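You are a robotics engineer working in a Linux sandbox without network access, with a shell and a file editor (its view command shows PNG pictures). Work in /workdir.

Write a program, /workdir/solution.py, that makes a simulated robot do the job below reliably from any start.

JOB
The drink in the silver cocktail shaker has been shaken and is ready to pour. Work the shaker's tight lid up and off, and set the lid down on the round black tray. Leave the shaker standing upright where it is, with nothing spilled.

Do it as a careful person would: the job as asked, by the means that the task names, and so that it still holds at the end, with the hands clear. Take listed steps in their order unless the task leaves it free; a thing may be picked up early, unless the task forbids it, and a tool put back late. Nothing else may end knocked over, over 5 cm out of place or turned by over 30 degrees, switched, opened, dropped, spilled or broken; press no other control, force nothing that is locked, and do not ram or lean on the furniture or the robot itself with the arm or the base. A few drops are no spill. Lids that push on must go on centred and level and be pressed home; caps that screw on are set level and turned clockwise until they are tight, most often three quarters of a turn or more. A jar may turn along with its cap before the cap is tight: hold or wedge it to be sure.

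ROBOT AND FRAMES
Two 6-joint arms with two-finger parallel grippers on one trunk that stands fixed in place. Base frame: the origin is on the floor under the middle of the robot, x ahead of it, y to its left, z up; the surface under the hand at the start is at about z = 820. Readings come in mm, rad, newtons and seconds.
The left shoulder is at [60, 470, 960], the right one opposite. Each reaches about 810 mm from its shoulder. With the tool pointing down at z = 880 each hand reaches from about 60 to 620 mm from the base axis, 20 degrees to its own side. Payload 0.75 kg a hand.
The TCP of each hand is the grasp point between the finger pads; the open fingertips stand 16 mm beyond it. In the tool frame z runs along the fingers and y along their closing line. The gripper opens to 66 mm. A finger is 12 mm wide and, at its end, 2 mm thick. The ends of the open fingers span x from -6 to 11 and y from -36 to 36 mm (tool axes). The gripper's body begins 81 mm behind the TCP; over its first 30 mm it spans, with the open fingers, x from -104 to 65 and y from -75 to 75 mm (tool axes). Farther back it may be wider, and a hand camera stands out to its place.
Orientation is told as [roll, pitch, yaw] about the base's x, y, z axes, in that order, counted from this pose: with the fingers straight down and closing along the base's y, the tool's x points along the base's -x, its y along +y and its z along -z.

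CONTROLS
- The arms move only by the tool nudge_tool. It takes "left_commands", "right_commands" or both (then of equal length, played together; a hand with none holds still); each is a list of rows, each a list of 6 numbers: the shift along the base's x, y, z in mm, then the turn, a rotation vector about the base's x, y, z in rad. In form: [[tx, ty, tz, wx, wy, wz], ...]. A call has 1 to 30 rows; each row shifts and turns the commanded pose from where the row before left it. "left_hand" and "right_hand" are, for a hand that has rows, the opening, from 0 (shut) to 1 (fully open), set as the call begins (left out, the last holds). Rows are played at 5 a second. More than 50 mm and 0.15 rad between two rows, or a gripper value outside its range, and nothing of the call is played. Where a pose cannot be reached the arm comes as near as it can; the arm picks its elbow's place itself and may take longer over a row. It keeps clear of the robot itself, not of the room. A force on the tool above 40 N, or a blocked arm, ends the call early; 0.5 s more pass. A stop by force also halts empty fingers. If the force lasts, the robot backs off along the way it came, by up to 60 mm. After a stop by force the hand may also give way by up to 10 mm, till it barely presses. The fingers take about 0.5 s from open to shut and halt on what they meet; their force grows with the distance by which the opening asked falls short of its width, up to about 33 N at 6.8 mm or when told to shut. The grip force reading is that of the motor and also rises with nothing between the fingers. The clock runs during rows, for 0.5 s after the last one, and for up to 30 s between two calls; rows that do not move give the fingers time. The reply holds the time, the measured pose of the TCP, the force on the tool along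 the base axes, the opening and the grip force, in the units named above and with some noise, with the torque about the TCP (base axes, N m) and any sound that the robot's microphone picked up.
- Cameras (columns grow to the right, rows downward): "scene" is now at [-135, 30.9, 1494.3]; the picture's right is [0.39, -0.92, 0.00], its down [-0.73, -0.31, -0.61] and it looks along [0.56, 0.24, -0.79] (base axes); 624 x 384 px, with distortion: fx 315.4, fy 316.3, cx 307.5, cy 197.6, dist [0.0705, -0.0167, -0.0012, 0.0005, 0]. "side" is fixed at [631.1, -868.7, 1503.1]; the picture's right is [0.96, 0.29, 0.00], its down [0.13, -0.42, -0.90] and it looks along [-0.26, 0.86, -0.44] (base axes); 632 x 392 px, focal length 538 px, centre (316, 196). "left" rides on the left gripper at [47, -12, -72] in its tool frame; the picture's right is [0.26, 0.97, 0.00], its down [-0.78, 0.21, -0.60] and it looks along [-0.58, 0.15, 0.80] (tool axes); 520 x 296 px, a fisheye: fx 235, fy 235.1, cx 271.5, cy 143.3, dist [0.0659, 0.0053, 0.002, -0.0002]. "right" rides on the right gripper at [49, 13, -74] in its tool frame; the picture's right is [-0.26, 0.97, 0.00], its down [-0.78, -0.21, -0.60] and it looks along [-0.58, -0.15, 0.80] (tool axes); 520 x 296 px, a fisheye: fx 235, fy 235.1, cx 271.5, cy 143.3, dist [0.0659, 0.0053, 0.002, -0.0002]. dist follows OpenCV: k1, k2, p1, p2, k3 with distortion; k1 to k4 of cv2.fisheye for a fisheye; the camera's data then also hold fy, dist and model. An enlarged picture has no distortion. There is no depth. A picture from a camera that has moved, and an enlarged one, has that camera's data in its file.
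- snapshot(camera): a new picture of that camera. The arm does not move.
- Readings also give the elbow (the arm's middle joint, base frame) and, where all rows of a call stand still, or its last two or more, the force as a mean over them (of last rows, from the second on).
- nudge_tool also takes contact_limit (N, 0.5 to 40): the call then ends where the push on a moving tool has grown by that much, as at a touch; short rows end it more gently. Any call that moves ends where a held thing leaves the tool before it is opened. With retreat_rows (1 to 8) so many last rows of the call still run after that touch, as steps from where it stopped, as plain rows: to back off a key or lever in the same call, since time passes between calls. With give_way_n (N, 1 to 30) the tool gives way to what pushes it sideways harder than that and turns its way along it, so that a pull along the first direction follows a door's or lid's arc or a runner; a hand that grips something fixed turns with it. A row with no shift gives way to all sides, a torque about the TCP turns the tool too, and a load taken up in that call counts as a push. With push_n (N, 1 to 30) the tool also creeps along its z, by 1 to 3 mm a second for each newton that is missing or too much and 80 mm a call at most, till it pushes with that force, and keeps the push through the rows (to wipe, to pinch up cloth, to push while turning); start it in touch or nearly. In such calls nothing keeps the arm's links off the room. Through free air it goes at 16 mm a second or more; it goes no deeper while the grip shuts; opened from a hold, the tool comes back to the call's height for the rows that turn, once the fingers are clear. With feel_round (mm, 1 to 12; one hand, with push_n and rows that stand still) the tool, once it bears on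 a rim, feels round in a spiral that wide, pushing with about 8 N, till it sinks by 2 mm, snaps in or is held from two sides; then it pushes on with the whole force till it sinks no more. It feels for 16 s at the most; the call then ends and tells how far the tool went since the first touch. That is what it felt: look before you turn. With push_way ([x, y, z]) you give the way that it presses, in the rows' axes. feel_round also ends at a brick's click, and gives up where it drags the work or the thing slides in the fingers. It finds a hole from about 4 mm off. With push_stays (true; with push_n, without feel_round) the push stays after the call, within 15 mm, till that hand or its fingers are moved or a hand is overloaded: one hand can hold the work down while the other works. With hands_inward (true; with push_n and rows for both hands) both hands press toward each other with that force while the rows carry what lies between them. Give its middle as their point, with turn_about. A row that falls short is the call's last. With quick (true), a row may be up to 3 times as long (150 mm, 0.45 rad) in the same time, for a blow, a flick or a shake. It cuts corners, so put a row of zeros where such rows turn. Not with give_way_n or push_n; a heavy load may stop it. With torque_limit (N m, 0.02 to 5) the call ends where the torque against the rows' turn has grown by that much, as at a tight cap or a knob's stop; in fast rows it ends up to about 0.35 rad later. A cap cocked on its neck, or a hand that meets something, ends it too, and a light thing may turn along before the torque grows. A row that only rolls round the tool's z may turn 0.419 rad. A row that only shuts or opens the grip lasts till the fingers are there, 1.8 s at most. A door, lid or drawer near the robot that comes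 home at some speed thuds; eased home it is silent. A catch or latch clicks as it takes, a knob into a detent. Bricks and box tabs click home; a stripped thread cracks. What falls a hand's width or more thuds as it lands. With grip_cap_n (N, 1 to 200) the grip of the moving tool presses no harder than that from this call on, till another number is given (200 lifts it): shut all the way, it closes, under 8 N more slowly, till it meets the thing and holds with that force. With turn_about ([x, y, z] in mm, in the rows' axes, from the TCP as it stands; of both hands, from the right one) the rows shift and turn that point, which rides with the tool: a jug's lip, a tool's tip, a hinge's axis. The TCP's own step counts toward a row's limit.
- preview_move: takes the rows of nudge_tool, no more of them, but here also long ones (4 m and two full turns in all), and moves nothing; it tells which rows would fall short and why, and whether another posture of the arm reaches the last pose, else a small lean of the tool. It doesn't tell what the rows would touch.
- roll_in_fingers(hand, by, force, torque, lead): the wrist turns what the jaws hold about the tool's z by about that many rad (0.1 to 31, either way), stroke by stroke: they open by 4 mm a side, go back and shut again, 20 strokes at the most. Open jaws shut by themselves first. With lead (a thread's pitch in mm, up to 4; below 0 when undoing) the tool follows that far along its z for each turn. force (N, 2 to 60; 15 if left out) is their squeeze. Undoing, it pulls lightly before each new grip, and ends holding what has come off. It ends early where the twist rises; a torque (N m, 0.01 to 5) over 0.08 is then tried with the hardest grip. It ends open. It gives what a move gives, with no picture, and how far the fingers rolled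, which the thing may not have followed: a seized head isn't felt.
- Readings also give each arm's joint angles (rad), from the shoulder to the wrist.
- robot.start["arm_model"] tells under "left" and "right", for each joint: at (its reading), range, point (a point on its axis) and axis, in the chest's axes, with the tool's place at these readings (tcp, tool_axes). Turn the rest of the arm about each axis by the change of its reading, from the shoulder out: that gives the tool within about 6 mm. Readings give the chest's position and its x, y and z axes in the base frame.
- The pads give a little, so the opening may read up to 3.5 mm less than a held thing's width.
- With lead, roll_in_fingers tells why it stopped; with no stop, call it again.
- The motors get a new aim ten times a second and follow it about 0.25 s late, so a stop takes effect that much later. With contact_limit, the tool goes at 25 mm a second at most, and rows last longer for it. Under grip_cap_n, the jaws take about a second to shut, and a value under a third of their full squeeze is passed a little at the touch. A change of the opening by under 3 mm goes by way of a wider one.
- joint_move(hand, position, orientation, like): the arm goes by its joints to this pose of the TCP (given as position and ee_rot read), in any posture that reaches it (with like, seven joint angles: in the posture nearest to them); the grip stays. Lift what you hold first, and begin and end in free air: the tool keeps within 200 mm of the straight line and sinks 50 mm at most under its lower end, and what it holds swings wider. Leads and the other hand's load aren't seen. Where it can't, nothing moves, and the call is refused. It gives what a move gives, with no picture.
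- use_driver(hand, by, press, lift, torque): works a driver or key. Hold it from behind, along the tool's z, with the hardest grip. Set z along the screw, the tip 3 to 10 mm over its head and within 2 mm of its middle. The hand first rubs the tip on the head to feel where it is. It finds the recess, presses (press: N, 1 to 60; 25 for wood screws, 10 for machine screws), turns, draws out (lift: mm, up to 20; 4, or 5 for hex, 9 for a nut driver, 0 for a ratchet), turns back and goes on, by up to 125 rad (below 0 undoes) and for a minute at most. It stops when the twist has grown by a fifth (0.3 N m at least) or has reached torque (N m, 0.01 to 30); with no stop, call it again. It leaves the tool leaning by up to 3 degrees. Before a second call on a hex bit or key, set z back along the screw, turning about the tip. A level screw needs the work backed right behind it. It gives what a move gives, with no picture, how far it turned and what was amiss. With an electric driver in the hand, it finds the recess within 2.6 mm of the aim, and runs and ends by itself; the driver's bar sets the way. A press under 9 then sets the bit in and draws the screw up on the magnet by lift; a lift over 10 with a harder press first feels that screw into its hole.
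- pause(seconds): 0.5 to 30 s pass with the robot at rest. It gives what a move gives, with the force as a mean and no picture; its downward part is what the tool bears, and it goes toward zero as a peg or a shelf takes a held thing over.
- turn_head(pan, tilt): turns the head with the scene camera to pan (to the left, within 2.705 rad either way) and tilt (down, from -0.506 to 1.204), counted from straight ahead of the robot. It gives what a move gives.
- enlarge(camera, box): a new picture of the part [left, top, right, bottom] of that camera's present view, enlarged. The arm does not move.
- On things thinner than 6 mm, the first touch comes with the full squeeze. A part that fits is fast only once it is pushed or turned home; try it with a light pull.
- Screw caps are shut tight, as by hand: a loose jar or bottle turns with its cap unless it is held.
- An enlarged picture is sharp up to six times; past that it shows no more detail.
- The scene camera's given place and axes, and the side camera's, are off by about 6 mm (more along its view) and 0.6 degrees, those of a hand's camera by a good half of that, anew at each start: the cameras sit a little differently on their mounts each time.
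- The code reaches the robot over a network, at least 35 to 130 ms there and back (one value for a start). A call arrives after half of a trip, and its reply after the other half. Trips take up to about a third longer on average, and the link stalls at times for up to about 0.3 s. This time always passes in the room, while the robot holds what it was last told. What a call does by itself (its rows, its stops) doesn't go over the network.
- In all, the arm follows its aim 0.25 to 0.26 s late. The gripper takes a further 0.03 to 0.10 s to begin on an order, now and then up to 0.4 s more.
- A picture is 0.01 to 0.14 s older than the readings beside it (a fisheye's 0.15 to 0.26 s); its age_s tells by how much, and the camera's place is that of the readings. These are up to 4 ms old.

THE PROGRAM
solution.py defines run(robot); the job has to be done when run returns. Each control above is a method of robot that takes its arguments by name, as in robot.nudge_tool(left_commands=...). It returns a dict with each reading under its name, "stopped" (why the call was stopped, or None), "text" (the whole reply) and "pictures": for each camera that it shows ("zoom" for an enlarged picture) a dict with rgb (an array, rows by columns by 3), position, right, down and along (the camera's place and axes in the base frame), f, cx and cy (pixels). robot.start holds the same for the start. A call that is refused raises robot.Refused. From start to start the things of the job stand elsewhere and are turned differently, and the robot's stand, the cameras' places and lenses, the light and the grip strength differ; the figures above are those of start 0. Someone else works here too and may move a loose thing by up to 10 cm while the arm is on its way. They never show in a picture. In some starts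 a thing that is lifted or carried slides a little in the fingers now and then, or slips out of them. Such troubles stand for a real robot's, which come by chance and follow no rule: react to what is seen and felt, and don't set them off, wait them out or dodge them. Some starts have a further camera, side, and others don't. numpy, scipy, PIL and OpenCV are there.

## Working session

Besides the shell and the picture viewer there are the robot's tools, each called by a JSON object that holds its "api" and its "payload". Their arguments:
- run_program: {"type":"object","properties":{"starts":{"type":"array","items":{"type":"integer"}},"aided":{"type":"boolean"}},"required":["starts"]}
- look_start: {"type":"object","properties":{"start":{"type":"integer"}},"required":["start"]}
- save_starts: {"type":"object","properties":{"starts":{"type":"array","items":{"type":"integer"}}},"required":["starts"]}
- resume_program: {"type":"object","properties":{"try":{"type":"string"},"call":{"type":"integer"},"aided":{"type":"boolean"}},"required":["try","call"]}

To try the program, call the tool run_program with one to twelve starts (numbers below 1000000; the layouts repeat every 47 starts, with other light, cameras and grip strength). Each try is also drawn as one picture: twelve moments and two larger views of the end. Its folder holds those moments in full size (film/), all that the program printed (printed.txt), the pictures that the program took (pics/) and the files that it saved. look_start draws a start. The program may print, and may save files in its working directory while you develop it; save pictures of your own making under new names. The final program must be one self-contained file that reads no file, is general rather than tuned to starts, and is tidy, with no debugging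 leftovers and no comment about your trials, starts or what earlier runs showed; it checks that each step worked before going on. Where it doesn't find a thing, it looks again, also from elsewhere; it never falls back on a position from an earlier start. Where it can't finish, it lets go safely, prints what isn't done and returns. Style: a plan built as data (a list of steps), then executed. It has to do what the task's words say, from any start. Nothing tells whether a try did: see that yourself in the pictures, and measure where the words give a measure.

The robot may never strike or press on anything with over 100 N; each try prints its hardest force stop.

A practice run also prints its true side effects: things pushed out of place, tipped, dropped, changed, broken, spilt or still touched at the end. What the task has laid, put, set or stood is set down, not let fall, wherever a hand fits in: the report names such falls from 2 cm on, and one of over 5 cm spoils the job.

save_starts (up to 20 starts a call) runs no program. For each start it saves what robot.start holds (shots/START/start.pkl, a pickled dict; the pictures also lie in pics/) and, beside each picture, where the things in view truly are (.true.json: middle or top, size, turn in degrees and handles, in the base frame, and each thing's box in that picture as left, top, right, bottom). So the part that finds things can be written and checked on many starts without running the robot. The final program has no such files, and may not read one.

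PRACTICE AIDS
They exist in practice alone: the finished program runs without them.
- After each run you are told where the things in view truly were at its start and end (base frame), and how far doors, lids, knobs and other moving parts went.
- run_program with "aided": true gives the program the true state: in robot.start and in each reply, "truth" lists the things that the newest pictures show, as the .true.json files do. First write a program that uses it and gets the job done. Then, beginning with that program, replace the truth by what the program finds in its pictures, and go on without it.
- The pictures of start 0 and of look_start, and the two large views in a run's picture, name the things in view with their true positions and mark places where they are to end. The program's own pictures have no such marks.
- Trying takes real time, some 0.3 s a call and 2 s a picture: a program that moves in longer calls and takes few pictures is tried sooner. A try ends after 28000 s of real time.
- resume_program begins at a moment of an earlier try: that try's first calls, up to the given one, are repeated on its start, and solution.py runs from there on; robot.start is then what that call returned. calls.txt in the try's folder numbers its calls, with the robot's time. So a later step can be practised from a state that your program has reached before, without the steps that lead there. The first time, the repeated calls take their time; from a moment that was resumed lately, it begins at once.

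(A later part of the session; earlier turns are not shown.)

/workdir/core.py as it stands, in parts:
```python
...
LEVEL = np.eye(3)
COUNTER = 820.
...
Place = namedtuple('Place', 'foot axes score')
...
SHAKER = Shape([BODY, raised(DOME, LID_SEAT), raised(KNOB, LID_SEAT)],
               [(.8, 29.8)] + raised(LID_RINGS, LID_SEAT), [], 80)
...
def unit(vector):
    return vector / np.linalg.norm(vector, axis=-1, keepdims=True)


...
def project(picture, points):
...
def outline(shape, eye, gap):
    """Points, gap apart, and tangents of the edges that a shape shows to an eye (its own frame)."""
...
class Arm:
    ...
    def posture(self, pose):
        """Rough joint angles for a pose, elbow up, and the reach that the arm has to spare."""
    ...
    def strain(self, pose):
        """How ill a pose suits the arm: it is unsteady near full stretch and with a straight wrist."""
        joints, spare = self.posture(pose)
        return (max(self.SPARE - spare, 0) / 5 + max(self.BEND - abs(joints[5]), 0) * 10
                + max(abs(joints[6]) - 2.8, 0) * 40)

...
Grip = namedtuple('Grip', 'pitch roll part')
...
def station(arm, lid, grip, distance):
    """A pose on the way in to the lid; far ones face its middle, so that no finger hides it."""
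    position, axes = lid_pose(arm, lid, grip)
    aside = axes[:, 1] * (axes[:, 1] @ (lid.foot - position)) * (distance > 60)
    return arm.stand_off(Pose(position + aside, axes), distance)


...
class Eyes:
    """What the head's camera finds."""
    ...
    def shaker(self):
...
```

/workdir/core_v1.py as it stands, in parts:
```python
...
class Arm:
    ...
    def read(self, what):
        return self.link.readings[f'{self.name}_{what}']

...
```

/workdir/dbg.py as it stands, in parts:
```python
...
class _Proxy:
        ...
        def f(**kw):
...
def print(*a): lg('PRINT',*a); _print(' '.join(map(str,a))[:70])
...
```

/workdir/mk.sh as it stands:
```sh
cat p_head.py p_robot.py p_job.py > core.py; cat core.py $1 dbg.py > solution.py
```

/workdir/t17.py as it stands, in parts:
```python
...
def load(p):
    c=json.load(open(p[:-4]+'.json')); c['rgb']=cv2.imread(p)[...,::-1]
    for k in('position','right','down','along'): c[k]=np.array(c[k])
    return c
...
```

```bash
cd /workdir && cat p_job.py
```

```text
# ------------------------------------------------------------------- grips

# A way to take the lid: the dip of the fingers, their roll (1 or -1) and the part taken,
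# 0 for the knob and 1 or -1 for a side of the rim.
Grip = namedtuple('Grip', 'pitch roll part')
FOOT_PITCH = np.radians(25)
LIFT = 45.
FINGERS = [(2, side * 36, z) for side in (-1, 1) for z in (16, -5, -30)]
HAND_BODY = np.array([(x, y, z) for x in (-104, -48, 8, 65) for y in (-75, -25, 25, 75) for z in (-81, -130, -180)])


def foot_pose(arm, shaker, height, back):
    """The hand's pose at a height on the shaker's axis, drawn back across it by back."""
    axis = shaker.axes[:, 2]
    point = shaker.foot + axis * height
    ahead = unit(np.cross(arm.across(point), axis))
    axes = np.c_[ahead, np.cross(axis, ahead), axis] @ pointing(0, FOOT_PITCH)
    for _ in range(3):
        fingers, across = axes[:, 2], arm.across(point)
        axes = rotation(-axis * (fingers @ across) / (np.cross(axis, fingers) @ across)) @ axes
    return Pose(point - back * ahead, axes)


def lid_pose(arm, lid, grip):
    """The hand's pose for a grip: fingertips just over the dome and past the knob's axis, or astride the rim."""
    axis, position = lid.axes[:, 2], lid.foot
    for _ in range(3):
        z = pointing(arm.bearing(position), grip.pitch)[:, 2]
        y, rise = unit(np.cross(axis, z)), z @ axis
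        if grip.part:
            position = lid.foot + grip.part * 43 * y + (8 / max(rise, .3) - 16) * z
        else:
            level = np.sqrt(1 - rise ** 2)
            position = (lid.foot + (KNOB_BASE + 2 - 16 * rise + 7.4 * level) * axis
                        - max(16 * level + 7.4 * rise - 6, -1) * unit(z - rise * axis))
    return Pose(position, np.c_[np.cross(y, z), y, z] * [grip.roll, grip.roll, 1])


def station(arm, lid, grip, distance):
    """A pose on the way in to the lid; far ones face its middle, so that no finger hides it."""
    position, axes = lid_pose(arm, lid, grip)
    aside = axes[:, 1] * (axes[:, 1] @ (lid.foot - position)) * (distance > 60)
    return arm.stand_off(Pose(position + aside, axes), distance)


def room(pose, shaker, tray):
    """How far an open hand keeps from the shaker, the tray's rim, the counter and the low things on it."""
    points = pose.position + np.vstack([FINGERS, HAND_BODY]) @ pose.axes.T
    heights = points[:, 2] - COUNTER
    from_shaker, from_tray = (np.linalg.norm((points - thing.foot)[:, :2], axis=1) for thing in (shaker, tray))
    return min(np.maximum(from_shaker - 50, heights - 165).min(),
               np.maximum(abs(from_tray - 170) - 5, heights - 20).min(),
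               heights[:len(FINGERS)].min() + 5, heights[len(FINGERS):].min() - 15)


def vantage(arm, point, shaker, tray):
    """A pose from which the hand's camera looks down on a point, as steeply as reach and room allow."""
    poses = [arm.stand_off(Pose(point, pointing(arm.bearing(point), pitch)), distance)
             for distance in (160, 220) for pitch in np.arange(1.3, .5, -.1)]
    return min(poses, key=lambda pose: arm.strain(pose) + max(50 - room(pose, shaker, tray), 0))


def grip_cost(arm, lid, grip, shaker, tray):
    pose = lid_pose(arm, lid, grip)
    dip, way_dip = np.arcsin(-lid.axes[:, 2] @ pose.axes @ np.c_[UP, arm.WAY])
    if grip.part:
        suits = max(dip, way_dip) < -.45
    else:
        suits = min(dip, way_dip) > -.15 and dip < 1.25 and (grip.roll == 1 or not is_upright(lid.axes))
    if not suits:
        return np.inf
    space = min(room(station(arm, lid, grip, distance), shaker, tray) for distance in (0, 45, 80, 140))
    return (arm.strain(pose) + arm.strain(Pose(pose.position + LIFT * UP, pose.axes)) + max(12 - space, 0) / 3
            + abs(dip - (-np.pi / 2 if grip.part else .7)) + abs(arm.posture(pose)[0][6]) / 4)


def choose_grip(arm, lid, shaker, tray):
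    grips = [Grip(pitch, roll, part) for pitch in np.radians(np.arange(15, 106, 2.5))
             for roll in (1, -1) for part in (0, 1, -1)]
    cost, grip = min((grip_cost(arm, lid, grip, shaker, tray), grip) for grip in grips)
    if cost > 8:
        raise Setback('the lid lies where the hand cannot take it')
    return grip


# --------------------------------------------------------------------- job

class Eyes:
    """What the head's camera finds."""
    WORKSPACE = (500, 150), (300, 600)
    HEAD_POSES = [(.25, .85), (-.15, .8), (.65, .8), (.25, 1.1)]

    def __init__(self, link):
        self.link = link
        self.head = self.scene = self.earlier = None

    def look_from(self, head):
        if head != self.head:
            self.link.act('turn_head', pan=head[0], tilt=head[1])
            self.head = head
        self.scene = self.link.snapshot('scene')

    def look_for(self, finder, *hints):
        for head in self.HEAD_POSES:
            self.look_from(head)
            place = finder(*hints)
            if place:
                return place
        raise Setback(f'the {finder.__name__} was not found')

    def zoom(self, point, size):
        half = size * self.scene['f'] / np.linalg.norm(point - self.scene['position'])
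        rows, columns = self.scene['rgb'].shape[:2]
        u, v = project(self.scene, point)
        u, v = np.clip(u, half, columns - half), np.clip(v, half, rows - half)
        return self.link.enlarge('scene', [int(x) for x in (u - half, v - half, u + half, v + half)])

    def look_closely(self, shape, guess, shift=10):
        picture = self.zoom(guess.foot + UP * shape.pivot, 1.1 * np.vstack(shape.walls).max())
        return fit(picture, shape, guess, [shift, shift, 4], .008)

    def shaker(self):
        found = []
        for shape in (SHAKER, OPEN_SHAKER):
            found += [(guess, shape) for guess in search(self.scene, shape, COUNTER, *self.WORKSPACE)]
        best = Place(None, LEVEL, .14)
        for guess, shape in sorted(found, key=lambda item: -item[0].score):
            best = max(best, self.look_closely(shape, guess), key=lambda place: place.score)
            if best.score > .2:
                break
        return None if best.foot is None else best._replace(axes=LEVEL)

    def tray(self, last=None):
        """Where it was last seen, the part of its rim that an arm leaves in view will do."""
        place = search(self.scene, TRAY, COUNTER, *self.WORKSPACE)[0]
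        unmoved = last is not None and level_distance(place.foot, last.foot) < 20
        return place if place.score > (.1 if unmoved else .22) else None

    def lid_on_shaker(self, shaker):
        """The lid, seated or askew, unless the shaker shows its open mouth."""
        seat = Place(shaker.foot + UP * LID_SEAT, LEVEL, 0)
        picture = self.zoom(middle_of(seat), 110)
        lid = fit(picture, LID, seat, [10, 10, 4], .1)
        if fit(picture, MOUTH, seat, [10, 10, 5], .008).score > max(lid.score, SURE):
            return None
        return lid if lid.score > SURE else seat

    def lid_on_tray(self, tray):
        for guess in search(self.scene, LID, COUNTER + TRAY_FLOOR, tray.foot, (100, 100), count=2):
            lid = fit(self.zoom(middle_of(guess), 110), LID, guess, [8, 8, 4], .05)
            if lid.score > SURE:
                return lid
        return None

    def leads_to_lid(self, shaker):
        """Where a loose lid may be: where the picture has changed since it sat on the shaker, or behind that."""
        picture = self.scene
        if self.earlier:
            self.look_from(self.earlier[0])
            picture = dict(self.scene, mask=changes(self.earlier[1], self.scene, shaker))
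        guesses = [search(picture, LID, COUNTER + rest_height(axes), *self.WORKSPACE, axes)[0] for axes in ATTITUDES]
        guess = max((lid_likeness(picture, guess) for guess in guesses), key=lambda place: place.score)
        behind = unit((shaker.foot - picture['position']) * [1, 1, 0])
        return ([guess] * (guess.score > .1)
                + [Place(shaker.foot + distance * behind, LEVEL, 0) for distance in (110, 210)])

    def still_there(self, shaker):
        for shape in (SHAKER, OPEN_SHAKER):
            now = self.look_closely(shape, shaker, 4)
            if now.score > .13 and level_distance(now.foot, shaker.foot) < 10:
                return True
        return False


class Job:
    HOVER = 80.

    def __init__(self, robot):
        self.link = Link(robot)
        self.eyes = Eyes(self.link)
        self.left, self.right = Arm(self.link, 'left'), Arm(self.link, 'right')
        self.shaker = self.tray = self.lid = None
        self.grip, self.in_hand, self.floor = Grip(0, 1, 0), None, None
        self.holds_shaker = self.carries_lid = False

    def take_stock(self):
        """With the free hands out of the way, see where everything is now."""
        for arm in (self.left, self.right):
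            if not arm.close_by:
                arm.park()
        if self.carries_lid:
            return
        self.tray = self.eyes.look_for(self.eyes.tray)
        if not self.holds_shaker:
            self.shaker = self.eyes.look_for(self.eyes.shaker)
        self.lid = self.eyes.lid_on_shaker(self.shaker)
        if self.holds_shaker:
            return
        if self.lid:
            self.eyes.earlier = self.eyes.head, self.eyes.scene
        else:
            self.lid = self.eyes.lid_on_tray(self.tray) or self.find_loose_lid()

    def find_loose_lid(self):
        """A fallen lid may lie any way up, which only a look from close by tells."""
        arm = self.left
        for lead in self.eyes.leads_to_lid(self.shaker):
            arm.come_to(vantage(arm, middle_of(lead), self.shaker, self.tray))
            self.link.act('pause', seconds=.5)
            lid = fit_any_way_up(arm.look(), middle_of(lead), 18 if lead.score else 30)
            if lid.score > SEEN:
                return lid
        raise Setback('the lid was not found')

    def is_on_tray(self, lid):
        return not is_on_shaker(lid) and level_distance(middle_of(lid), self.tray.foot) < 125

    def face_lid(self):
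        self.grip = choose_grip(self.left, self.lid, self.shaker, self.tray)
        self.left.come_to(station(self.left, self.lid, self.grip, 200))

    def face_shaker(self):
        self.right.travel(foot_pose(self.right, self.shaker, 180, 170))
        if not self.eyes.still_there(self.shaker):
            raise Setback('the shaker has been moved')

    def hold_shaker(self):
        arm = self.right
        arm.close_by = True
        arm.travel(foot_pose(arm, self.shaker, 80, 140))
        self.link.act('pause', seconds=.5)
        place = arm.see(SHAKER, self.shaker, 18, .06)
        for height, back, shift, lean in [(48, 90, 5, .03), (34, 55, 2.5, .015)]:
            arm.reach(foot_pose(arm, place, height, back), slack=(8, 2, 5))
            place = arm.see(SHAKER, place, shift, lean)
        if not self.eyes.still_there(self.shaker):
            raise Setback('the shaker has been moved')
        for back in (42, 30, 18, 9):
            arm.reach(foot_pose(arm, place, 30, back), slack=(3, .8, 3), step=5, tries=3)
        arm.set_opening(0)
        if arm.width < 60:
            raise Setback('the right hand has no hold on the shaker')
        self.holds_shaker = True

    def grip_lid(self):
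        arm = self.left
        arm.close_by = True
        arm.travel(station(arm, self.lid, self.grip, 140))
        arm.set_opening(1)
        lid = arm.see(LID, self.lid, 20, .06)
        if is_on_shaker(self.lid):
            self.grip = choose_grip(arm, lid, self.shaker._replace(foot=lid.foot - UP * LID_SEAT), self.tray)
        for distance, shift, lean in [(80, 6, .03), (45, 4, .02)]:
            arm.reach(station(arm, lid, self.grip, distance), slack=(8, 2, 5))
            lid = arm.see(LID, lid, shift, lean)
        arm.reach(station(arm, lid, self.grip, 22), slack=(4, 1, 3), step=8, tries=2)
        lid = arm.see_again(LID, lid)
        arm.reach(lid_pose(arm, lid, self.grip), slack=(2, 1, 1.5), step=5)
        arm.set_opening(0)
        self.note_hold(lid)
        self.check_hold()

    def held_lid(self):
        arm = self.left
        return Place(arm.position + arm.axes @ self.in_hand.foot, arm.axes @ self.in_hand.axes, 0)

    def note_hold(self, lid):
        arm = self.left
        self.in_hand = Place((lid.foot - arm.position) @ arm.axes, arm.axes.T @ lid.axes, 0)

    def has_lid(self):
        return .3 < self.left.width < 12 if self.grip.part else 20 < self.left.width < 38

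    def check_hold(self):
        """Make sure that the lid is between the fingers; if it has slid there, note its new place."""
        if not self.has_lid():
            raise Setback('the lid is not in the fingers')
        lid = fit(self.left.look(), LID, self.held_lid(), [3, 3, 8], .04)
        if lid.score > SEEN:
            self.note_hold(lid)

    def work_lid_off(self):
        """Pull in small steps against the other hand, and rock the lid if it stays."""
        left, right = self.left, self.right
        start, foot, foot_width = left.position, self.link.pose('right'), right.width
        pull = 6 * UP - 1.2 * unit((start - left.shoulder) * [1, 1, 0])
        depth = 10
        right.nudge(*right.bearing_down(foot, depth), step=5)
        for count in range(16):
            rock = left.across(start) * .05 * np.cos(np.pi * count / 2) * (count > 5)
            depth = min(depth + 2, 22)
            try:
                self.link.act('nudge_tool', **left.rows(pull, rock, 2),
                              **right.rows(*right.bearing_down(foot, depth), 2))
            except Setback:
                depth /= 2
            if left.width < 28.5:
                raise Setback('the knob is not well between the fingers')
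            if right.width < foot_width - 2:
                self.holds_shaker = False
                raise Setback('the shaker slips in the fingers')
            if (left.position[2] - start[2]) - (right.position[2] - foot.position[2]) > 10:
                break
        else:
            raise Setback('the lid does not come off')
        self.carries_lid = True
        left.nudge(start + LIFT * UP - left.position, step=12)
        right.ease_off()
        self.check_hold()

    def lift_lid(self):
        self.carries_lid = True
        self.left.ease_off()
        self.left.nudge(self.HOVER * UP, step=8)
        self.check_hold()

    def pose_over_tray(self):
        """The hand's pose with the lid level, or as it lay, over the tray and as near its middle as it reaches."""
        arm = self.left
        axes, lid_axes = arm.axes, self.held_lid().axes
        if is_upright(lid_axes):
            axes = rotation(np.cross(lid_axes[:, 2], UP)) @ axes
        axes = rotation(UP * (arm.bearing(self.tray.foot) - arm.bearing(arm.position))) @ axes
        foot = self.tray.foot + UP * (TRAY_FLOOR + rest_height(axes @ self.in_hand.axes) + self.HOVER)
        for short in (0, 20, 40, 60):
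            position = foot - axes @ self.in_hand.foot - short * unit((foot - arm.shoulder) * [1, 1, 0])
            if arm.posture(Pose(position, axes))[1] > arm.SPARE:
                break
        return arm.in_plane(position, axes)

    def clear_shaker(self):
        """Where the shaker stands between the lid and the tray, take the lid over it."""
        middle = middle_of(self.held_lid())
        way = unit((self.tray.foot - middle) * [1, 1, 0])
        ahead, aside = (self.shaker.foot - middle) @ np.c_[way, np.cross(UP, way)]
        if ahead > -50 and abs(aside) < 105:
            if middle[2] < COUNTER + 200:
                self.left.nudge((COUNTER + 245 - middle[2]) * UP, step=15)
            self.left.nudge((ahead + 110) * way)

    def carry_lid(self):
        arm = self.left
        for _ in range(4):
            arm.reach(self.pose_over_tray(), slack=20, tries=1)
            self.check_hold()
            self.tray = self.eyes.look_for(self.eyes.tray, self.tray)
            goal = self.pose_over_tray()
            if level_distance(goal.position, arm.position) < 30:
                self.floor = goal.position[2] - self.HOVER
                return
        raise Setback('the tray does not stay in one place')

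    def set_lid_down(self):
        arm = self.left
        arm.nudge(min(self.floor + 40 - arm.position[2], -20) * UP, step=8)
        arm.lower_to_rest(self.floor - 50)
        self.carries_lid = False
        arm.leave()

    def release_shaker(self):
        self.holds_shaker = False
        self.right.leave()

    def stand_back(self):
        """After a setback each hand leaves, unless it has the loose lid or the shaker safely in it."""
        self.carries_lid = self.carries_lid and self.has_lid()
        if not self.carries_lid:
            self.left.leave()
        if not self.holds_shaker:
            self.right.leave()

    def put_lid_anywhere(self):
        if self.carries_lid and self.has_lid():
            self.left.nudge(-20 * UP, step=8)
            self.floor = COUNTER + 40
            self.left.lower_to_rest(self.floor - 50)
            self.carries_lid = False


def make_plan(job):
    """The steps that are left, as things now stand."""
    hold = [Step('go to the shaker', job.face_shaker), Step('hold the shaker', job.hold_shaker)]
    face, grip = [Step('go to the lid', job.face_lid)], [Step('grip the lid', job.grip_lid)]
    work_off, lift = [Step('work the lid off', job.work_lid_off)], [Step('lift the lid', job.lift_lid)]
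    deliver = [Step('clear the shaker', job.clear_shaker), Step('carry the lid to the tray', job.carry_lid),
               Step('set the lid down', job.set_lid_down)]
    release = [Step('let go of the shaker', job.release_shaker)]
    if job.carries_lid:
        return deliver + release
    if job.lid and is_on_shaker(job.lid):
        return face + ([] if job.holds_shaker else hold) + grip + work_off + deliver + release
    if job.holds_shaker:
        return release
    return [] if job.is_on_tray(job.lid) else face + grip + lift + deliver


def execute(plan):
    """Carry out the steps up to the first setback; tells whether all went well."""
    for step in plan:
        try:
            step.action()
        except Setback as setback:
            print(f'Could not {step.name}: {setback}')
            return False
    return True


def run(robot):
    job = Job(robot)
    look = [Step('stand back', job.stand_back), Step('see how things stand', job.take_stock)]
    for _ in range(ROUNDS):
        if execute(look):
            plan = make_plan(job)
            if not plan:
                print('Done: the lid rests on the tray and the shaker stands open.')
                return
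            execute(plan)
    for step in [Step('put the lid down', job.put_lid_anywhere), Step('stand back', job.stand_back),
                 Step('let go of the shaker', job.release_shaker)]:
        execute([step])
    print('Not done: the lid was not seen resting on the tray.')
```

```bash
cd /workdir && cat dbg.py x1.py t17.py summ.py lg.sh rs.sh; ls runs | tail -40
```

```text
# ======== development wrapper (not part of the final program) ========
import pickle as _pk, traceback as _tb
np.set_printoptions(precision=1,suppress=True,linewidth=200)
_LOG=[]; _FITS=[]; _ST={'n':0,'truth':None,'r':None}
def lg(*a): open('log.txt','a').write(' '.join(map(str,a))+'\n')
class _Proxy:
    def __init__(s,r): s._r=r; s.start=r.start; s.Refused=r.Refused; _ST['r']=r.start
    def __getattr__(s,name):
        def f(**kw):
            _ST['n']+=1
            try: r=getattr(s._r,name)(**kw)
            except s._r.Refused as e: lg(f"[{_ST['n']}] {name} REFUSED {e}"); raise
            _LOG.append((name,kw,{k:v for k,v in r.items() if k!='pictures'}))
            o=f"[{_ST['n']}] {name} t={r.get('time_s')}"+(f" STOP={r['stopped']}" if r.get('stopped') else '')+(f" HEARD {r['heard']}" if r.get('heard') else '')
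            if 'left_position' in r:
                _ST['r']=r
                for h in ('left','right'):
                    if h+'_commands' in kw or kw.get('hand')==h:
                        c=np.sum(kw[h+'_commands'],0)[:3] if h+'_commands' in kw else np.array(kw['position'])
                        o+=f"\n    {h[0]} c{c} p{np.array(r[h+'_position'])} F{np.array(r[h+'_force'])} w{r[h+'_width']} g{r[h+'_grasp_force']} q{np.degrees(r[h+'_joint angles'])[4:].round()}"
            else: o+=' '+kw.get('camera','')
            t=' '.join(f"{t['name'][-6:]}{t['centre']} y{t['yaw']} t{t['tilt']}" for t in r.get('truth',[]) or [] if 'shaker' in t['name'])
            if t and t!=_ST['truth']: o+='\n    T '+t; _ST['truth']=t
            for l in r['text'].split('\n'):
                if not l.startswith(('left_','right_','time_s','chest','head','left joints','right joints','taken','heard','stops so far')) and 'of its own' not in l: o+='\n    # '+l
            lg(o); return r
        return f
def show(c,shape,pl,txt=''):
    im=np.ascontiguousarray(c['rgb'][...,::-1]).copy()
    P,T=outline(shape,(c['position']-pl.foot)@pl.axes,4)
    for p in project(c,P@pl.axes.T+pl.foot):
        if abs(p).max()<5000: cv2.circle(im,tuple((p*16).astype(int)),14,(0,255,0),-1,cv2.LINE_AA,4)
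    cv2.putText(im,txt,(5,18),0,.55,(0,255,255),2)
    return im
_fit=fit
def fit(picture,shape,guess,shift,lean):
    pl=_fit(picture,shape,guess,shift,lean); g=lambda p:p.foot+p.axes[:,2]*shape.pivot
    lg('>> fit',round(pl.score,3),g(pl),'d',g(pl)-g(guess),'tilt',np.degrees(pl.axes[:2,2]))
    _FITS.append(dict(n=_ST['n'],pic=picture,shape=tuple(shape),guess=tuple(guess),shift=shift,lean=lean,place=tuple(pl),r=_ST['r'] and {k:v for k,v in _ST['r'].items() if k!='pictures'}))
    cv2.imwrite(f"fit{_ST['n']:03d}_{len(_FITS):02d}.jpg",show(picture,shape,pl,f"{_ST['n']} {pl.score:.2f}"))
    return pl
_any=fit_any_way_up
def fit_any_way_up(picture,middle,shift):
    global fit
    keep=fit; all_=[]
    def rec(*a): all_.append(_fit(*a)); return all_[-1]
    fit=rec
    try: pl=_any(picture,middle,shift)
    finally: fit=keep
    for p in sorted([lid_likeness(picture,p) for p in all_],key=lambda p:-p.score)[:3]:
        a=p.axes[:,2]; lg('>> any',round(p.score,3),middle_of(p),'tilt',np.degrees(np.arccos(a[2])).round(),'head',np.degrees(np.arctan2(a[1],a[0])).round())
    _FITS.append(dict(n=_ST['n'],pic=picture,shape=tuple(LID),guess=(middle,LEVEL,0),shift=shift,lean=None,place=tuple(pl),r=None))
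    cv2.imwrite(f"fit{_ST['n']:03d}_{len(_FITS):02d}.jpg",show(picture,LID,pl,f"{_ST['n']} any {pl.score:.2f}"))
    return pl
_search=search
def search(picture,shape,*a,**k):
    r=_search(picture,shape,*a,**k); (shape is not LID or r[0].score>.13) and lg('>> search',shape.pivot,(100*r[0].axes[:,2]).round(),[(p.foot[:2].astype(int).tolist(),round(float(p.score),2)) for p in r]); return r
_look=Arm.look
_LOOKS=[]
def _l(s):
    c=_look(s); _LOOKS.append(dict(n=_ST['n'],hand=s.name,pic=c,p=s.position,R=s.axes,w=s.width,mount=s.mount)); lg('>> look',s.name,s.mount,round(s.mount_score,2)); return c
Arm.look=_l
def _wrap(name):
    f=getattr(Job,name)
    def g(s,*a,**k):
        lg('=====',name)
        try: return f(s,*a,**k)
        except Setback as e: lg('===== SETBACK in',name,e); raise
    g.__name__=name; setattr(Job,name,g)
for _n in 'take_stock find_loose_lid face_lid face_shaker hold_shaker grip_lid work_lid_off lift_lid clear_shaker carry_lid set_lid_down release_shaker stand_back put_lid_anywhere'.split():
    if hasattr(Job,_n): _wrap(_n)
_cg=choose_grip
def choose_grip(arm,lid,sh,tr):
    g=_cg(arm,lid,sh,tr); lg('>> grip',np.degrees(g.pitch).round(1),g.roll,g.part,'cost',round(grip_cost(arm,lid,g,sh,tr),2),'lid',lid.foot,(100*lid.axes[:,2]).round()); return g
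_print=print
def print(*a): lg('PRINT',*a); _print(' '.join(map(str,a))[:70])
_run=run
def run(robot):
    try: _run(_Proxy(robot))
    except Exception: lg(_tb.format_exc()); raise
    finally: _pk.dump(dict(log=_LOG,fits=_FITS,looks=_LOOKS),open('log.pkl','wb'))


_carry=Job.clear_shaker
def _drop(self):
    if getattr(self,'dropped',0): return _carry(self)
    self.dropped=1
    rng=np.random.default_rng(int(abs(self.left.position.sum())*1000)%100000)
    d=rng.uniform(15,150); arm=self.left
    arm.nudge(d*unit((self.tray.foot-arm.position)*[1,1,0]))
    arm.set_opening(1); self.link.act('pause',seconds=1)
    raise Setback(f'practice drop at {d:.0f}')
Job.clear_shaker=_drop
import json,cv2,numpy as np,sys,glob,pickle
from core import *
from multiprocessing import Pool
def load(p):
    c=json.load(open(p[:-4]+'.json')); c['rgb']=cv2.imread(p)[...,::-1]
    for k in('position','right','down','along'): c[k]=np.array(c[k])
    return c
def one(d):
    cv2.setNumThreads(1)
    fs=sorted(glob.glob(d+'/pics/*scene.png')); P=pickle.load(open(d+'/log.pkl','rb'))
    a=load(fs[2]); b=load(fs[-1])
    if d.endswith('024_start4'): b=load(d+'/pics/172_scene.png')
    if a['along']@b['along']<.999: return d+' other head'
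    T={}
    for _,_,r in P['log'][:150 if d.endswith('024_start4') else 999]:
        for t in r.get('truth',[]) or []: T[t['name']]=t
    sh=Place(np.array(T['cocktail shaker']['centre'])-[0,0,83],LEVEL,0); lid=np.array(T['shaker lid']['centre'])
    m=changes(a,b,sh); pic=dict(b,mask=m)
    c=[(p.score,lid_likeness(pic,p)) for ax in ATTITUDES for p in search(pic,LID,COUNTER+rest_height(ax),*Eyes.WORKSPACE,ax,1)]
    g=[x for x in c if level_distance(middle_of(x[1]),lid)<45]; n=[x for x in c if level_distance(middle_of(x[1]),lid)>=45]
    f=lambda l:max(((round(p.score,2),round(float(s),2),round(p.axes[2,2],1)) for s,p in l),default=None)
    return f"{d[5:]} lid {lid} t{T['shaker lid']['tilt']} mask {m.mean():.3f} true {f(g)} false {f(n)}".replace('np.float64','')
for o in Pool(2).imap(one,sorted(sum([glob.glob(a) for a in sys.argv[1:]],[]))): print(o,flush=True)
import sys,pickle,glob,re,numpy as np
np.set_printoptions(precision=1,suppress=True,linewidth=200)
for d in sorted(sum([glob.glob(a) for a in sys.argv[1:]],[]),key=lambda d:(d.split('_')[0],int(d.split('start')[-1]))):
    L=pickle.load(open(d+'/log.pkl','rb')); txt=open(d+'/log.txt').read()
    sec={}; cur=None; n=0
    for l in txt.split('\n'):
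        if l.startswith('===== ') and 'SETBACK' not in l: cur=l[6:]; sec.setdefault(cur,n)
        m=re.match(r'\[(\d+)\]',l)
        if m: n=int(m.group(1))
    def T(name,upto):
        o=None
        for _,_,r in L['log'][:upto]:
            for t in r.get('truth',[]) or []:
                if t['name']==name: o=t
        return o
    o=d.split('/')[-1]
    s0=T('cocktail shaker',sec.get('hold_shaker',3))
    if s0:
        S=np.array(s0['centre'][:2]); u=S-[60,-470]; u/=np.linalg.norm(u); F=np.c_[u,[-u[1],u[0]]]
        o+=f" S{S.astype(int)}"
        for k in ('grip_lid','work_lid_off',None):
            if k is None or k in sec:
                t=T('cocktail shaker',sec.get(k,9999)); o+=f" {(np.array(t['centre'][:2])-S)@F}t{t['tilt']}"
        o+=f" dyaw{(t['yaw']-s0['yaw']+180)%360-180:.0f}"
        t=T('shaker lid',9999); y=T('round tray',9999); o+=f" lid-tray{np.array(t['centre'])-y['centre']}t{t['tilt']}"
    o+=f" pop{[i+1-sec.get('work_lid_off',0) for i,(_,_,r) in enumerate(L['log']) if 'pop' in r.get('heard','')]}"
    o+=f" heard{[(i+1,r['heard']) for i,(_,_,r) in enumerate(L['log']) if r.get('heard','pop')!='pop']}"
    o+='\n    fits '+' '.join(f"{f['place'][2]*100:.0f}" for f in L['fits'])
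    for l in txt.split('\n'):
        if 'SETBACK' in l or 'Error' in l or l.startswith('    #'): o+='\n    '+l[:150]
    print(o)
grep -vE '>> look|snapshot|enlarge' $1/log.txt | cut -c1-150 | paste -sd' ' | sed 's/ \[\([0-9]*\)\] /\n[\1] /g; s/ =====/\n=====/g; s/ >>/\n  >>/g' | sed 's/nudge_tool//; s/  */ /g' | cut -c1-200
sed "s/RUN/$1/" x2.tpl > x2.py; sh mk.sh x2.py
018_start23
018_start7
019_start10
020_start23
021_start7
022_start11
022_start15
022_start16
022_start17
022_start18
022_start19
022_start21
022_start22
022_start24
022_start25
022_start26
022_start29
023_start16
023_start17
023_start18
023_start24
023_start25
023_start26
024_start0
024_start1
024_start17
024_start18
024_start2
024_start26
024_start3
024_start4
025_start12
025_start13
025_start20
025_start27
025_start4
025_start5
025_start6
025_start8
026_start20
```

```bash
cd /workdir && cat lv.py; python lv.py 'runs/025_*' 2>&1 | head -60; sh lg.sh runs/025_start4 | grep -nE "=====|PRINT|any|STOP" | head -80
```

```text
import sys,pickle,glob,numpy as np
np.set_printoptions(precision=0,suppress=True,linewidth=220)
for d in sorted(sum([glob.glob(a) for a in sys.argv[1:]],[]),key=lambda d:(d.split('_')[0],int(d.split('start')[-1]))):
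    L=pickle.load(open(d+'/log.pkl','rb'))['log']; o=[]
    for i,(name,kw,r) in enumerate(L):
        for h,s in(('left',1),('right',-1)):
            if kw.get(h+'_hand')==1:
                prev=[x[2] for x in L[:i] if h+'_width' in x[2]][-1]
                if prev[h+'_width']>65.4: continue
                p0=np.array(prev[h+'_position']); u=(p0-[60,470*s,0])*[1,1,0]; u/=np.linalg.norm(u); t=[]
                for n2,k2,r2 in L[i:]:
                    if h+'_commands' not in k2: break
                    q=np.array(r2[h+'_position'])-p0; t.append(f"{q@u:.0f},{q[2]:.0f}")
                o.append(h[0]+' '+' '.join(t))
    print(d[5:],' | '.join(o))
025_start4 l -0,2 | r 0,0 0,2 -27,-1 -94,51 | l 0,1 0,1 1,2 -18,28 -82,100
025_start5 l -0,2 | l -0,-0 1,1 -24,8 -88,70 | r -0,-0 1,1 -26,2 -92,59
025_start6 l -0,0 | r -0,-0 -0,-0 1,2 -24,-8 -91,38 | l -0,0 -0,0 -0,0 1,2 -9,37 -30,146
025_start8 l -0,-0 | r -0,-3 1,-3 2,-0 -25,-10 -94,38 | l -0,1 -0,1 0,1 3,1 3,1 4,3 -5,36 -25,146
025_start12 l -1,1 | r -0,-3 0,-4 1,-2 -23,-5 -93,39 | l -1,-1 -0,-2 -0,-2 2,-0 -17,22 -69,112
025_start13 l -0,2 | r 0,1 1,2 -26,-1 -94,51 | l 1,-0 1,-1 1,-2 2,-2 3,-2 3,-2 -12,26 -57,119
025_start20 l -1,0 | r 0,1 1,3 -25,-5 -95,42 | l 1,1 2,2 -14,32 -60,126 | l -0,0 -0,-0 -0,0 1,2 -14,32 -66,123
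025_start27 l -1,2 | r 0,0 1,2 -24,-1 -93,40 | l 4,7 5,8 6,8 -9,34 -55,123
1:===== stand_back
2:===== take_stock
12:===== face_lid
16:===== face_shaker
19:===== hold_shaker
39:===== grip_lid
55:===== work_lid_off
65:===== clear_shaker
69:===== SETBACK in clear_shaker practice drop at 77 PRINT Could not clear the shaker: practice drop at 77
70:===== stand_back
76:===== take_stock
81:===== release_shaker
87:===== stand_back
88:===== take_stock
100:===== find_loose_lid
116: >> any 0.285 [410.5 121.8 849.3] tilt 119.0 head 107.0
117: >> any 0.282 [410.3 121.9 849.6] tilt 119.0 head 107.0
118: >> any 0.12 [422.1 64.4 844. ] tilt 135.0 head -96.0
119:===== face_lid
120:===== SETBACK in face_lid the lid lies where the hand cannot take it PRINT Could not go to the lid: the lid lies where the hand cannot take it
121:===== stand_back
122:===== take_stock
134:===== find_loose_lid
150: >> any 0.269 [410.7 121.8 849.2] tilt 119.0 head 108.0
151: >> any 0.259 [411. 121.6 848.8] tilt 119.0 head 108.0
152: >> any 0.118 [435. 86.5 830.7] tilt 105.0 head 168.0
153:===== face_lid
154:===== SETBACK in face_lid the lid lies where the hand cannot take it PRINT Could not go to the lid: the lid lies where the hand cannot take it
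155:===== stand_back
156:===== take_stock
168:===== find_loose_lid
183: >> any 0.267 [410.3 121.4 849.4] tilt 119.0 head 107.0
184: >> any 0.258 [410.7 121.3 848.9] tilt 119.0 head 108.0
185: >> any 0.121 [435. 86.1 830.2] tilt 105.0 head 168.0
186:===== face_lid
191:===== grip_lid
208:===== lift_lid
212:===== clear_shaker
213:===== carry_lid
217:===== set_lid_down
241:===== stand_back
242:===== take_stock
254:===== find_loose_lid
259: >> any 0.115 [516.9 403.7 866.9] tilt 8.0 head 80.0
260: >> any 0.115 [467.9 396.1 850. ] tilt 118.0 head 179.0
261: >> any 0.107 [448.9 430.7 879.6] tilt 34.0 head -135.0
266: >> any 0.095 [508.3 11.8 832. ] tilt 123.0 head 165.0
267: >> any 0.094 [508.7 18.7 843.4] tilt 27.0 head 134.0
268: >> any 0.089 [533.9 1. 875.2] tilt 162.0 head -127.0
273: >> any 0.149 [654.5 107.7 812.3] tilt 106.0 head 150.0
274: >> any 0.147 [650.6 21.8 819.2] tilt 111.0 head 130.0
275: >> any 0.134 [613.2 107.7 812.4] tilt 32.0 head 92.0
276:===== SETBACK in find_loose_lid the lid was not found
277:===== SETBACK in take_stock the lid was not found PRINT Could not see how things stand: the lid was not found
278:===== stand_back
279:===== take_stock
291:===== find_loose_lid
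296: >> any 0.114 [518.6 6.9 874.1] tilt 124.0 head 169.0
297: >> any 0.109 [517.6 9.1 874.9] tilt 125.0 head 168.0
298: >> any 0.099 [532.5 2.9 876.3] tilt 162.0 head -127.0
303: >> any 0.161 [655. 20.5 816. ] tilt 110.0 head 136.0
304: >> any 0.151 [609.9 107.9 815.7] tilt 33.0 head 89.0
305: >> any 0.13 [636.6 98.7 843. ] tilt 47.0 head -112.0
306:===== face_lid
311:===== grip_lid
321:===== SETBACK in grip_lid the left hand does not see what it is to grip PRINT Could not grip the lid: the left hand does not see what it is to grip
322:===== stand_back
332:===== take_stock
344:===== find_loose_lid
348: >> any 0.11 [534.3 0.8 874.9] tilt 162.0 head -127.0
349: >> any 0.088 [551.4 65.3 826.8] tilt 133.0 head 129.0
350: >> any 0.079 [560.7 35.6 818.4] tilt 142.0 head 100.0
355: >> any 0.149 [607.9 108. 817.7] tilt 33.0 head 90.0
356: >> any 0.127 [642.1 104.5 821.4] tilt 108.0 head 159.0
357: >> any 0.125 [670.2 107.6 818. ] tilt 26.0 head -171.0
358:===== face_lid
363:===== grip_lid
370:===== SETBACK in grip_lid the left hand does not see what it is to grip PRINT Could not grip the lid: the left hand does not see what it is to grip
371:===== stand_back
379:===== take_stock
```

```bash
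cd /workdir && for s in 20 27; do sh lg.sh runs/025_start$s | grep -nE -B3 "REFUSED" | cut -c1-260 | head -30; sh lg.sh runs/025_start$s | grep -E "grip " ; done; python t17.py 'runs/025_*' | cut -c1-200
```

```text
173- >> grip 105.0 1 -1 cost 1.46 lid [511.1 265.6 867.9] [-85. -1. -52.]
174-[120] joint_move t=275.3 l c[ 364.4 342.5 1160. ] p[ 368.4 339.9 1145.3] F[ 1.1 -1. -8.4] w66.2 g0.0 q[ 0. 91. -0.]
175-[121] joint_move t=278.0 l c[ 369.9 356.5 1160. ] p[ 373.4 353.9 1152.7] F[11.5 -5.3 9.2] w66.2 g0.1 q[ 0. 57. -154.]
176:[122] joint_move REFUSED it found no way there; nothing moved
--
203- >> grip 105.0 1 -1 cost 1.44 lid [510.5 266.1 869.2] [-85. -1. -53.]
204-[135] joint_move t=336.6 l c[ 364.4 342.5 1160. ] p[ 368.6 340.1 1145.2] F[ 0.6 -1. -9.2] w66.2 g0.1 q[ 0. 91. 0.]
205-[136] joint_move t=339.3 l c[ 370. 356.9 1160. ] p[ 373.1 355.4 1152.7] F[11.5 -2.9 9.4] w66.2 g0.0 q[ 0. 57. -154.]
206:[137] joint_move REFUSED it found no way there; nothing moved
--
233- >> grip 105.0 1 -1 cost 1.46 lid [511.8 265.5 867.1] [-86. -1. -51.]
234-[150] joint_move t=406.6 l c[ 364.2 342.2 1160. ] p[ 368. 340.5 1144.9] F[ 1.3 -0.6 -7.7] w66.2 g0.1 q[-0. 91. 0.]
235-[151] joint_move t=409.4 l c[ 369.9 356.5 1160. ] p[ 373.1 354.9 1152.6] F[10.4 -6.1 9.9] w66.2 g0.1 q[ 0. 57. -155.]
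236:[152] joint_move REFUSED it found no way there; nothing moved
 >> grip 40.0 1 0 cost 0.02 lid [433.2 150.4 987.4] [ 2. -1. 100.]
 >> grip 40.0 1 0 cost 0.09 lid [445.3 127.8 975.5] [ -8. 4. 100.]
 >> grip 65.0 1 -1 cost 0.75 lid [423.8 305.7 864.1] [ 50. -66. -56.]
 >> grip 105.0 1 -1 cost 1.46 lid [511.1 265.6 867.9] [-85. -1. -52.]
 >> grip 105.0 1 -1 cost 1.44 lid [510.5 266.1 869.2] [-85. -1. -53.]
 >> grip 105.0 1 -1 cost 1.46 lid [511.8 265.5 867.1] [-86. -1. -51.]
 >> grip 62.5 -1 0 cost 1.44 lid [510.9 265.8 868.4] [-85. -1. -52.]
123- >> grip 82.5 1 1 cost 4.16 lid [511.7 43. 858.6] [ 50. 73. -47.]
124-[87] joint_move t=180.5 l c[ 306.2 250.2 1160. ] p[ 311.5 246. 1151.8] F[10.4 -8.1 8.2] w66.1 g0.1 q[ 0. 92. -0.]
125-[88] joint_move t=182.7 l c[ 267.6 213.5 1160. ] p[ 270.1 211.3 1152.4] F[ 8.5 -6.8 7.3] w66.1 g0.1 q[ 0. 57. 110.]
126:[89] joint_move REFUSED it found no way there; nothing moved
--
159- >> grip 82.5 1 1 cost 4.39 lid [511.7 43. 858.8] [ 49. 74. -46.]
160-[102] joint_move t=252.4 l c[ 306.2 250.3 1160. ] p[ 311.4 245.8 1151.1] F[ 9.6 -7.7 8.5] w66.1 g0.0 q[ 0. 92. 0.]
161-[103] joint_move t=254.6 l c[ 267.7 213.5 1160. ] p[ 270.1 211.5 1152.6] F[ 8.6 -6.6 9.1] w66.1 g0.0 q[ 0. 57. 111.]
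162:[104] joint_move REFUSED it found no way there; nothing moved
--
195- >> grip 80.0 1 1 cost 3.77 lid [512.2 43.2 858.8] [ 50. 73. -48.]
196-[117] joint_move t=315.1 l c[ 306. 250.1 1160. ] p[ 311.3 246.1 1151.7] F[11.3 -8.1 8.6] w66.1 g0.1 q[ 0. 92. 0.]
197-[118] joint_move t=317.2 l c[ 267.7 213.5 1160. ] p[ 270.4 211.7 1152.4] F[ 6.1 -8.2 9.4] w66.1 g0.2 q[ 0. 57. 111.]
198:[119] joint_move REFUSED it found no way there; nothing moved
--
231- >> grip 80.0 1 1 cost 4.1 lid [512.3 43. 858.2] [ 50. 72. -48.]
232-[132] joint_move t=382.8 l c[ 306.3 250.3 1160. ] p[ 311.6 245.6 1151.4] F[ 9.4 -9.1 8.6] w66.1 g0.0 q[ 0. 92. -0.]
233-[133] joint_move t=385.0 l c[ 267.6 213.5 1160. ] p[ 270.2 211.1 1152.2] F[ 8.2 -7.3 8.7] w66.1 g0.1 q[ -0. 57. 111.]
234:[134] joint_move REFUSED it found no way there; nothing moved
 >> grip 35.0 1 0 cost 0.12 lid [570.6 -17.8 966.5] [ 2. -1. 100.]
 >> grip 30.0 1 0 cost 0.21 lid [577.6 -34.8 964.7] [ -3. -6. 100.]
 >> grip 82.5 1 1 cost 4.16 lid [511.7 43. 858.6] [ 50. 73. -47.]
 >> grip 82.5 1 1 cost 4.39 lid [511.7 43. 858.8] [ 49. 74. -46.]
 >> grip 80.0 1 1 cost 3.77 lid [512.2 43.2 858.8] [ 50. 73. -48.]
 >> grip 80.0 1 1 cost 4.1 lid [512.3 43. 858.2] [ 50. 72. -48.]
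 >> grip 55.0 -1 0 cost 2.99 lid [516.5 42.2 853.5] [ 26. 95. -18.]
025_start12 lid [604. 315. 852.] t180 mask 0.009 true (0.13, 0.21, (-1.0)) false (0.05, 0.1, (-0.5))
025_start13 lid [668. 215. 853.] t122 mask 0.005 true (0.13, 0.22, (-0.5)) false (0.08, 0.12, (-1.0))
025_start20 lid [522. 404. 853.] t121 mask 0.009 true (0.11, 0.14, (0.9)) false (0.11, 0.14, (1.0))
025_start27 lid [547. 420. 853.] t121 mask 0.007 true (0.21, 0.28, (-0.5)) false (0.08, 0.1, (0.9))
025_start4 lid [466. 396. 853.] t121 mask 0.007 true (0.1, 0.14, (1.0)) false (0.06, 0.12, (-1.0))
025_start5 lid [527. 279. 852.] t0 mask 0.005 true (0.32, 0.36, (-0.5)) false (0.03, 0.08, (-0.5))
025_start6 lid [486. 408. 852.] t180 mask 0.008 true (0.18, 0.21, (-0.5)) false (0.07, 0.09, (-0.5))
025_start8 lid [517. 442. 852.] t180 mask 0.007 true (0.13, 0.14, (1.0)) false (0.08, 0.12, (-0.5))
```

```bash
cd /workdir && sh mk.sh && cat > t19.py <<'E'
from core import *
import pickle
np.set_printoptions(precision=1,suppress=True,linewidth=200)
class L: 
    aims={}
    def pose(s,h): return None
arm=Arm(L(),'left')
def lid(f,a):
    a=unit(np.array(a,float)); x=unit(np.cross([0,0,1],a)); return Place(np.array(f),np.c_[x,np.cross(a,x),a],0)
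for l,g in [(lid([511.1,265.6,867.9],[-85,-1,-52]),Grip(np.radians(105),1,-1)),(lid([511.7,43,858.6],[50,73,-47]),Grip(np.radians(82.5),1,1)),(lid([423.8,305.7,864.1],[50,-66,-56]),Grip(np.radians(65),1,-1))]:
    for d in (0,45,80,140,200):
        s=station(arm,l,g,d); q,sp=arm.posture(s); print(d,s.position,np.degrees(q),round(sp),round(arm.strain(s),2))
    print()
s=pickle.load(open('shots/0/start.pkl','rb'))
for j in s['arm_model']['left']['joints'] if isinstance(s['arm_model']['left'],dict) and 'joints' in s['arm_model']['left'] else [s['arm_model']['left']]: print(j)
E
python t19.py
```

```text
0 [508.9 307.8 877.2] [  19.9   40.1    0.    65.     0.    89.9 -154.8] 66 0.0
45 [537.3 306.2 912.1] [  18.9   45.7    0.    48.     0.   101.2 -155.7] 31 0.0
80 [562.8 262.3 934.4] [  22.4   63.1    0.    11.2    0.   120.7 -152.3] -13 6.57
140 [600.7 260.2 980.9] [  21.2   60.1    0.    11.2    0.   123.7 -153.5] -61 16.21
200 [ 638.7  258.1 1027.3] [  20.1   57.5    0.    11.2    0.   126.3 -154.6] -111 26.2

0 [475.1  64.5 851.2] [ 44.3  47.5   0.   55.5   0.   69.6 103.7] 45 0.0
45 [461.5  51.7 892.2] [ 46.2  45.4   0.   51.5   0.   75.6 105.5] 37 0.0
80 [487.7  20.1 929.5] [ 46.4  63.    0.   11.2   0.   98.3 105.8] -12 6.37
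140 [469.6   3.1 984.1] [ 48.7  58.3   0.   11.2   0.  103.  108.1] -29 9.85
200 [ 451.5  -13.9 1038.7] [ 51.   53.9   0.   11.2   0.  107.5 110.3] -52 14.33

0 [384.4 288.1 859.1] [ 29.3   2.7   0.  132.2   0.   20.1 -36.3] 308 0.0
45 [362.7 313.2 889.5] [ 27.4  -7.1   0.  136.3   0.   25.8 -38. ] 327 0.0
80 [382.9 351.7 923.8] [ 20.1 -11.    0.  132.3   0.   34.  -44.6] 308 0.0
140 [354.  385.3 964.3] [ 16.  -22.4   0.  133.9   0.   44.1 -48.3] 315 0.0
200 [ 325.1  418.8 1004.8] [ 10.8 -32.3   0.  132.8   0.   55.7 -53.1] 310 0.0

{'at': [1.0465, 0.23283, 0.0, 1.16204, 0.00122, 1.75982, 1.04475], 'range': [[-3.05433, 3.05433], [-1.81514, 1.22173], [0.0, 0.0], [0.03491, 3.10669], [-3.05433, 3.05433], [-1.8326, 2.19911], [-3.05433, 3.05433]], 'point': [[60.0, 470.0, -48.0], [60.0, 470.0, 0.0], [60.0, 470.0, 0.0], [123.7, 359.9, 278.2], [222.2, 189.5, 313.2], [271.5, 104.2, 330.7], [270.7, 105.4, 225.9]], 'axis': [[0.0, 0.0, -1.0], [0.8656, 0.5007, 0.0], [0.0, 0.0, 0.0], [0.8656, 0.5007, 0.0], [-0.4929, 0.8523, -0.175], [0.8658, 0.5005, -0.0012], [0.0076, -0.0108, 0.9999]], 'slides': [False, False, False, False, False, False, False], 'tcp': [270.1, 106.4, 130.9], 'tool_axes': [[-1.0, 0.0012, 0.0068], [0.0012, 0.9999, 0.0108], [-0.0068, 0.0108, -0.9999]]}
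```

```bash
cd /workdir && cat > t20.py <<'E'
import json,cv2,numpy as np,sys,glob,pickle
from core import *
from multiprocessing import Pool
np.set_printoptions(precision=0,suppress=True,linewidth=200)
def load(p):
    c=json.load(open(p[:-4]+'.json')); c['rgb']=cv2.imread(p)[...,::-1]
    for k in('position','right','down','along'): c[k]=np.array(c[k])
    return c
def spots(earlier,picture,shaker,middle,half):
    then, now = (cv2.GaussianBlur(np.sqrt(np.float32(p['rgb']) + 8), (0, 0), 1) for p in (earlier, picture))
    near = np.ones((5, 5))
    excess = np.maximum(now - cv2.dilate(then, near), cv2.erode(then, near) - now).max(2)
    mask = cv2.morphologyEx(np.float32(excess > .5), cv2.MORPH_OPEN, np.ones((3, 3)))
    points = outline(SHAKER, picture['position'] - shaker.foot, 6)[0] * [1.3, 1.3, 1.03] + shaker.foot
    cv2.fillConvexPoly(mask, cv2.convexHull(np.int32(project(picture, points))), 0)
    grid = np.stack(np.meshgrid(*[np.arange(m - h, m + h, 5) for m, h in zip(middle, half)], [COUNTER + 30]), -1)[:, :, 0]
    share = cv2.GaussianBlur(cv2.remap(mask, project(picture, grid), None, cv2.INTER_LINEAR, borderValue=0), (0, 0), 7).ravel()
    grid = grid.reshape(-1, 3); out=[]
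    for _ in range(3):
        b=share.argmax(); out.append((grid[b],round(float(share[b]),2))); share[np.linalg.norm(grid-grid[b],axis=1)<110]=0
    return out
def one(d):
    cv2.setNumThreads(1)
    fs=sorted(glob.glob(d+'/pics/*scene.png')); P=pickle.load(open(d+'/log.pkl','rb')); txt=open(d+'/log.txt').read()
    import re
    # scene snapshots right after take_stock
    ns=[]; cur=None
    for l in txt.split('\n'):
        if l.startswith('===== '): cur=l[6:]; first=True
        m=re.match(r'\[(\d+)\] snapshot .*scene',l)
        if m and cur=='take_stock' and first: ns.append(int(m.group(1))); first=False
    pics={int(f.split('/')[-1][:3]):f for f in fs}
    o=[d[5:]]
    if not ns or ns[0] not in pics: return d+f' {ns} {list(pics)}'
    a=load(pics[ns[0]])
    for n in ns[1:]:
        if n not in pics: continue
        b=load(pics[n])
        if a['along']@b['along']<.999: continue
        T={}; r0=None
        for _,_,r in P['log'][:n+2]:
            for t in r.get('truth',[]) or []: T[t['name']]=t
            if 'right_position' in r: r0=r
        if not T or r0['right_position'][2]<1000: continue
        sh=Place(np.array(T['cocktail shaker']['centre'])-[0,0,83],LEVEL,0); lid=np.array(T['shaker lid']['centre'])
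        if lid[2]>900: a=b; continue
        s=spots(a,b,sh,*Eyes.WORKSPACE)
        o.append(f"   {n} lid {lid} t{T['shaker lid']['tilt']} "+' '.join(f"{(p-lid)[:2]}{v}" for p,v in s))
    return '\n'.join(o)
for o in Pool(2).imap(one,sorted(sum([glob.glob(a) for a in sys.argv[1:]],[]))): print(o,flush=True)
E
python t20.py 'runs/025_*' 'runs/024_*' 'runs/018_*' 'runs/02[01]_*'
```

```text
runs/018_start10 [4, 64, 79, 100, 121, 153, 175, 198, 221] [0, 5, 6, 78, 79, 96, 97, 100, 120, 121, 124, 143, 144, 147, 178, 179, 182, 202, 203, 206, 226, 227, 230, 250, 251, 254]
runs/018_start14 [4, 69, 84, 92, 100, 141, 150, 158, 166] [0, 5, 6, 84, 85, 102, 103, 106, 111, 112, 115, 120, 121, 124, 151, 165, 166, 169, 175, 176, 179, 183, 184, 187, 191, 192, 195]
018_start23
   146 lid [586.  52. 849.] t121 [-6.  8.]0.82 [-91. -62.]0.13 [104.   8.]0.12
   193 lid [586.  52. 849.] t121 [-6.  8.]0.82 [104.   8.]0.13 [-91. -62.]0.12
018_start7
   93 lid [557. 121. 865.] t25 [-12. -26.]0.53 [93.  9.]0.07 [-122.  -21.]0.05
   128 lid [557. 121. 865.] t25 [-12. -26.]0.52 [93.  9.]0.06 [-122.  -21.]0.05
runs/020_start23 [2, 66] [98, 99, 138, 170, 171]
runs/021_start7 [2, 13, 24, 35] [93, 94, 106, 107, 119, 120, 132, 133]
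runs/024_start0 [4, 87] [0, 5, 6, 71, 106, 107]
024_start1
024_start17
runs/024_start18 [4, 55, 115] [0, 5, 6, 67, 68, 104, 138, 139]
runs/024_start2 [4, 82] [0, 5, 6, 68, 100, 101]
runs/024_start26 [4, 82] [0, 5, 6, 63, 99, 100]
024_start3
024_start4
runs/025_start12 [4, 63, 73, 135] [0, 5, 6, 78, 90, 91, 97, 127, 160, 161, 166]
025_start13
025_start20
runs/025_start27 [4, 67, 76, 91, 106, 121, 136, 194] [0, 5, 6, 82, 93, 94, 100, 111, 112, 117, 128, 129, 134, 145, 146, 151, 162, 163, 168, 201, 224, 225, 230]
025_start4
   252 lid [466. 396. 853.] t121 [-21. -21.]0.42 [49. 64.]0.15 [ 89. -41.]0.02
025_start5
025_start6
runs/025_start8 [4, 67, 77, 137] [0, 5, 6, 83, 95, 96, 102, 135, 163, 164, 169]
```

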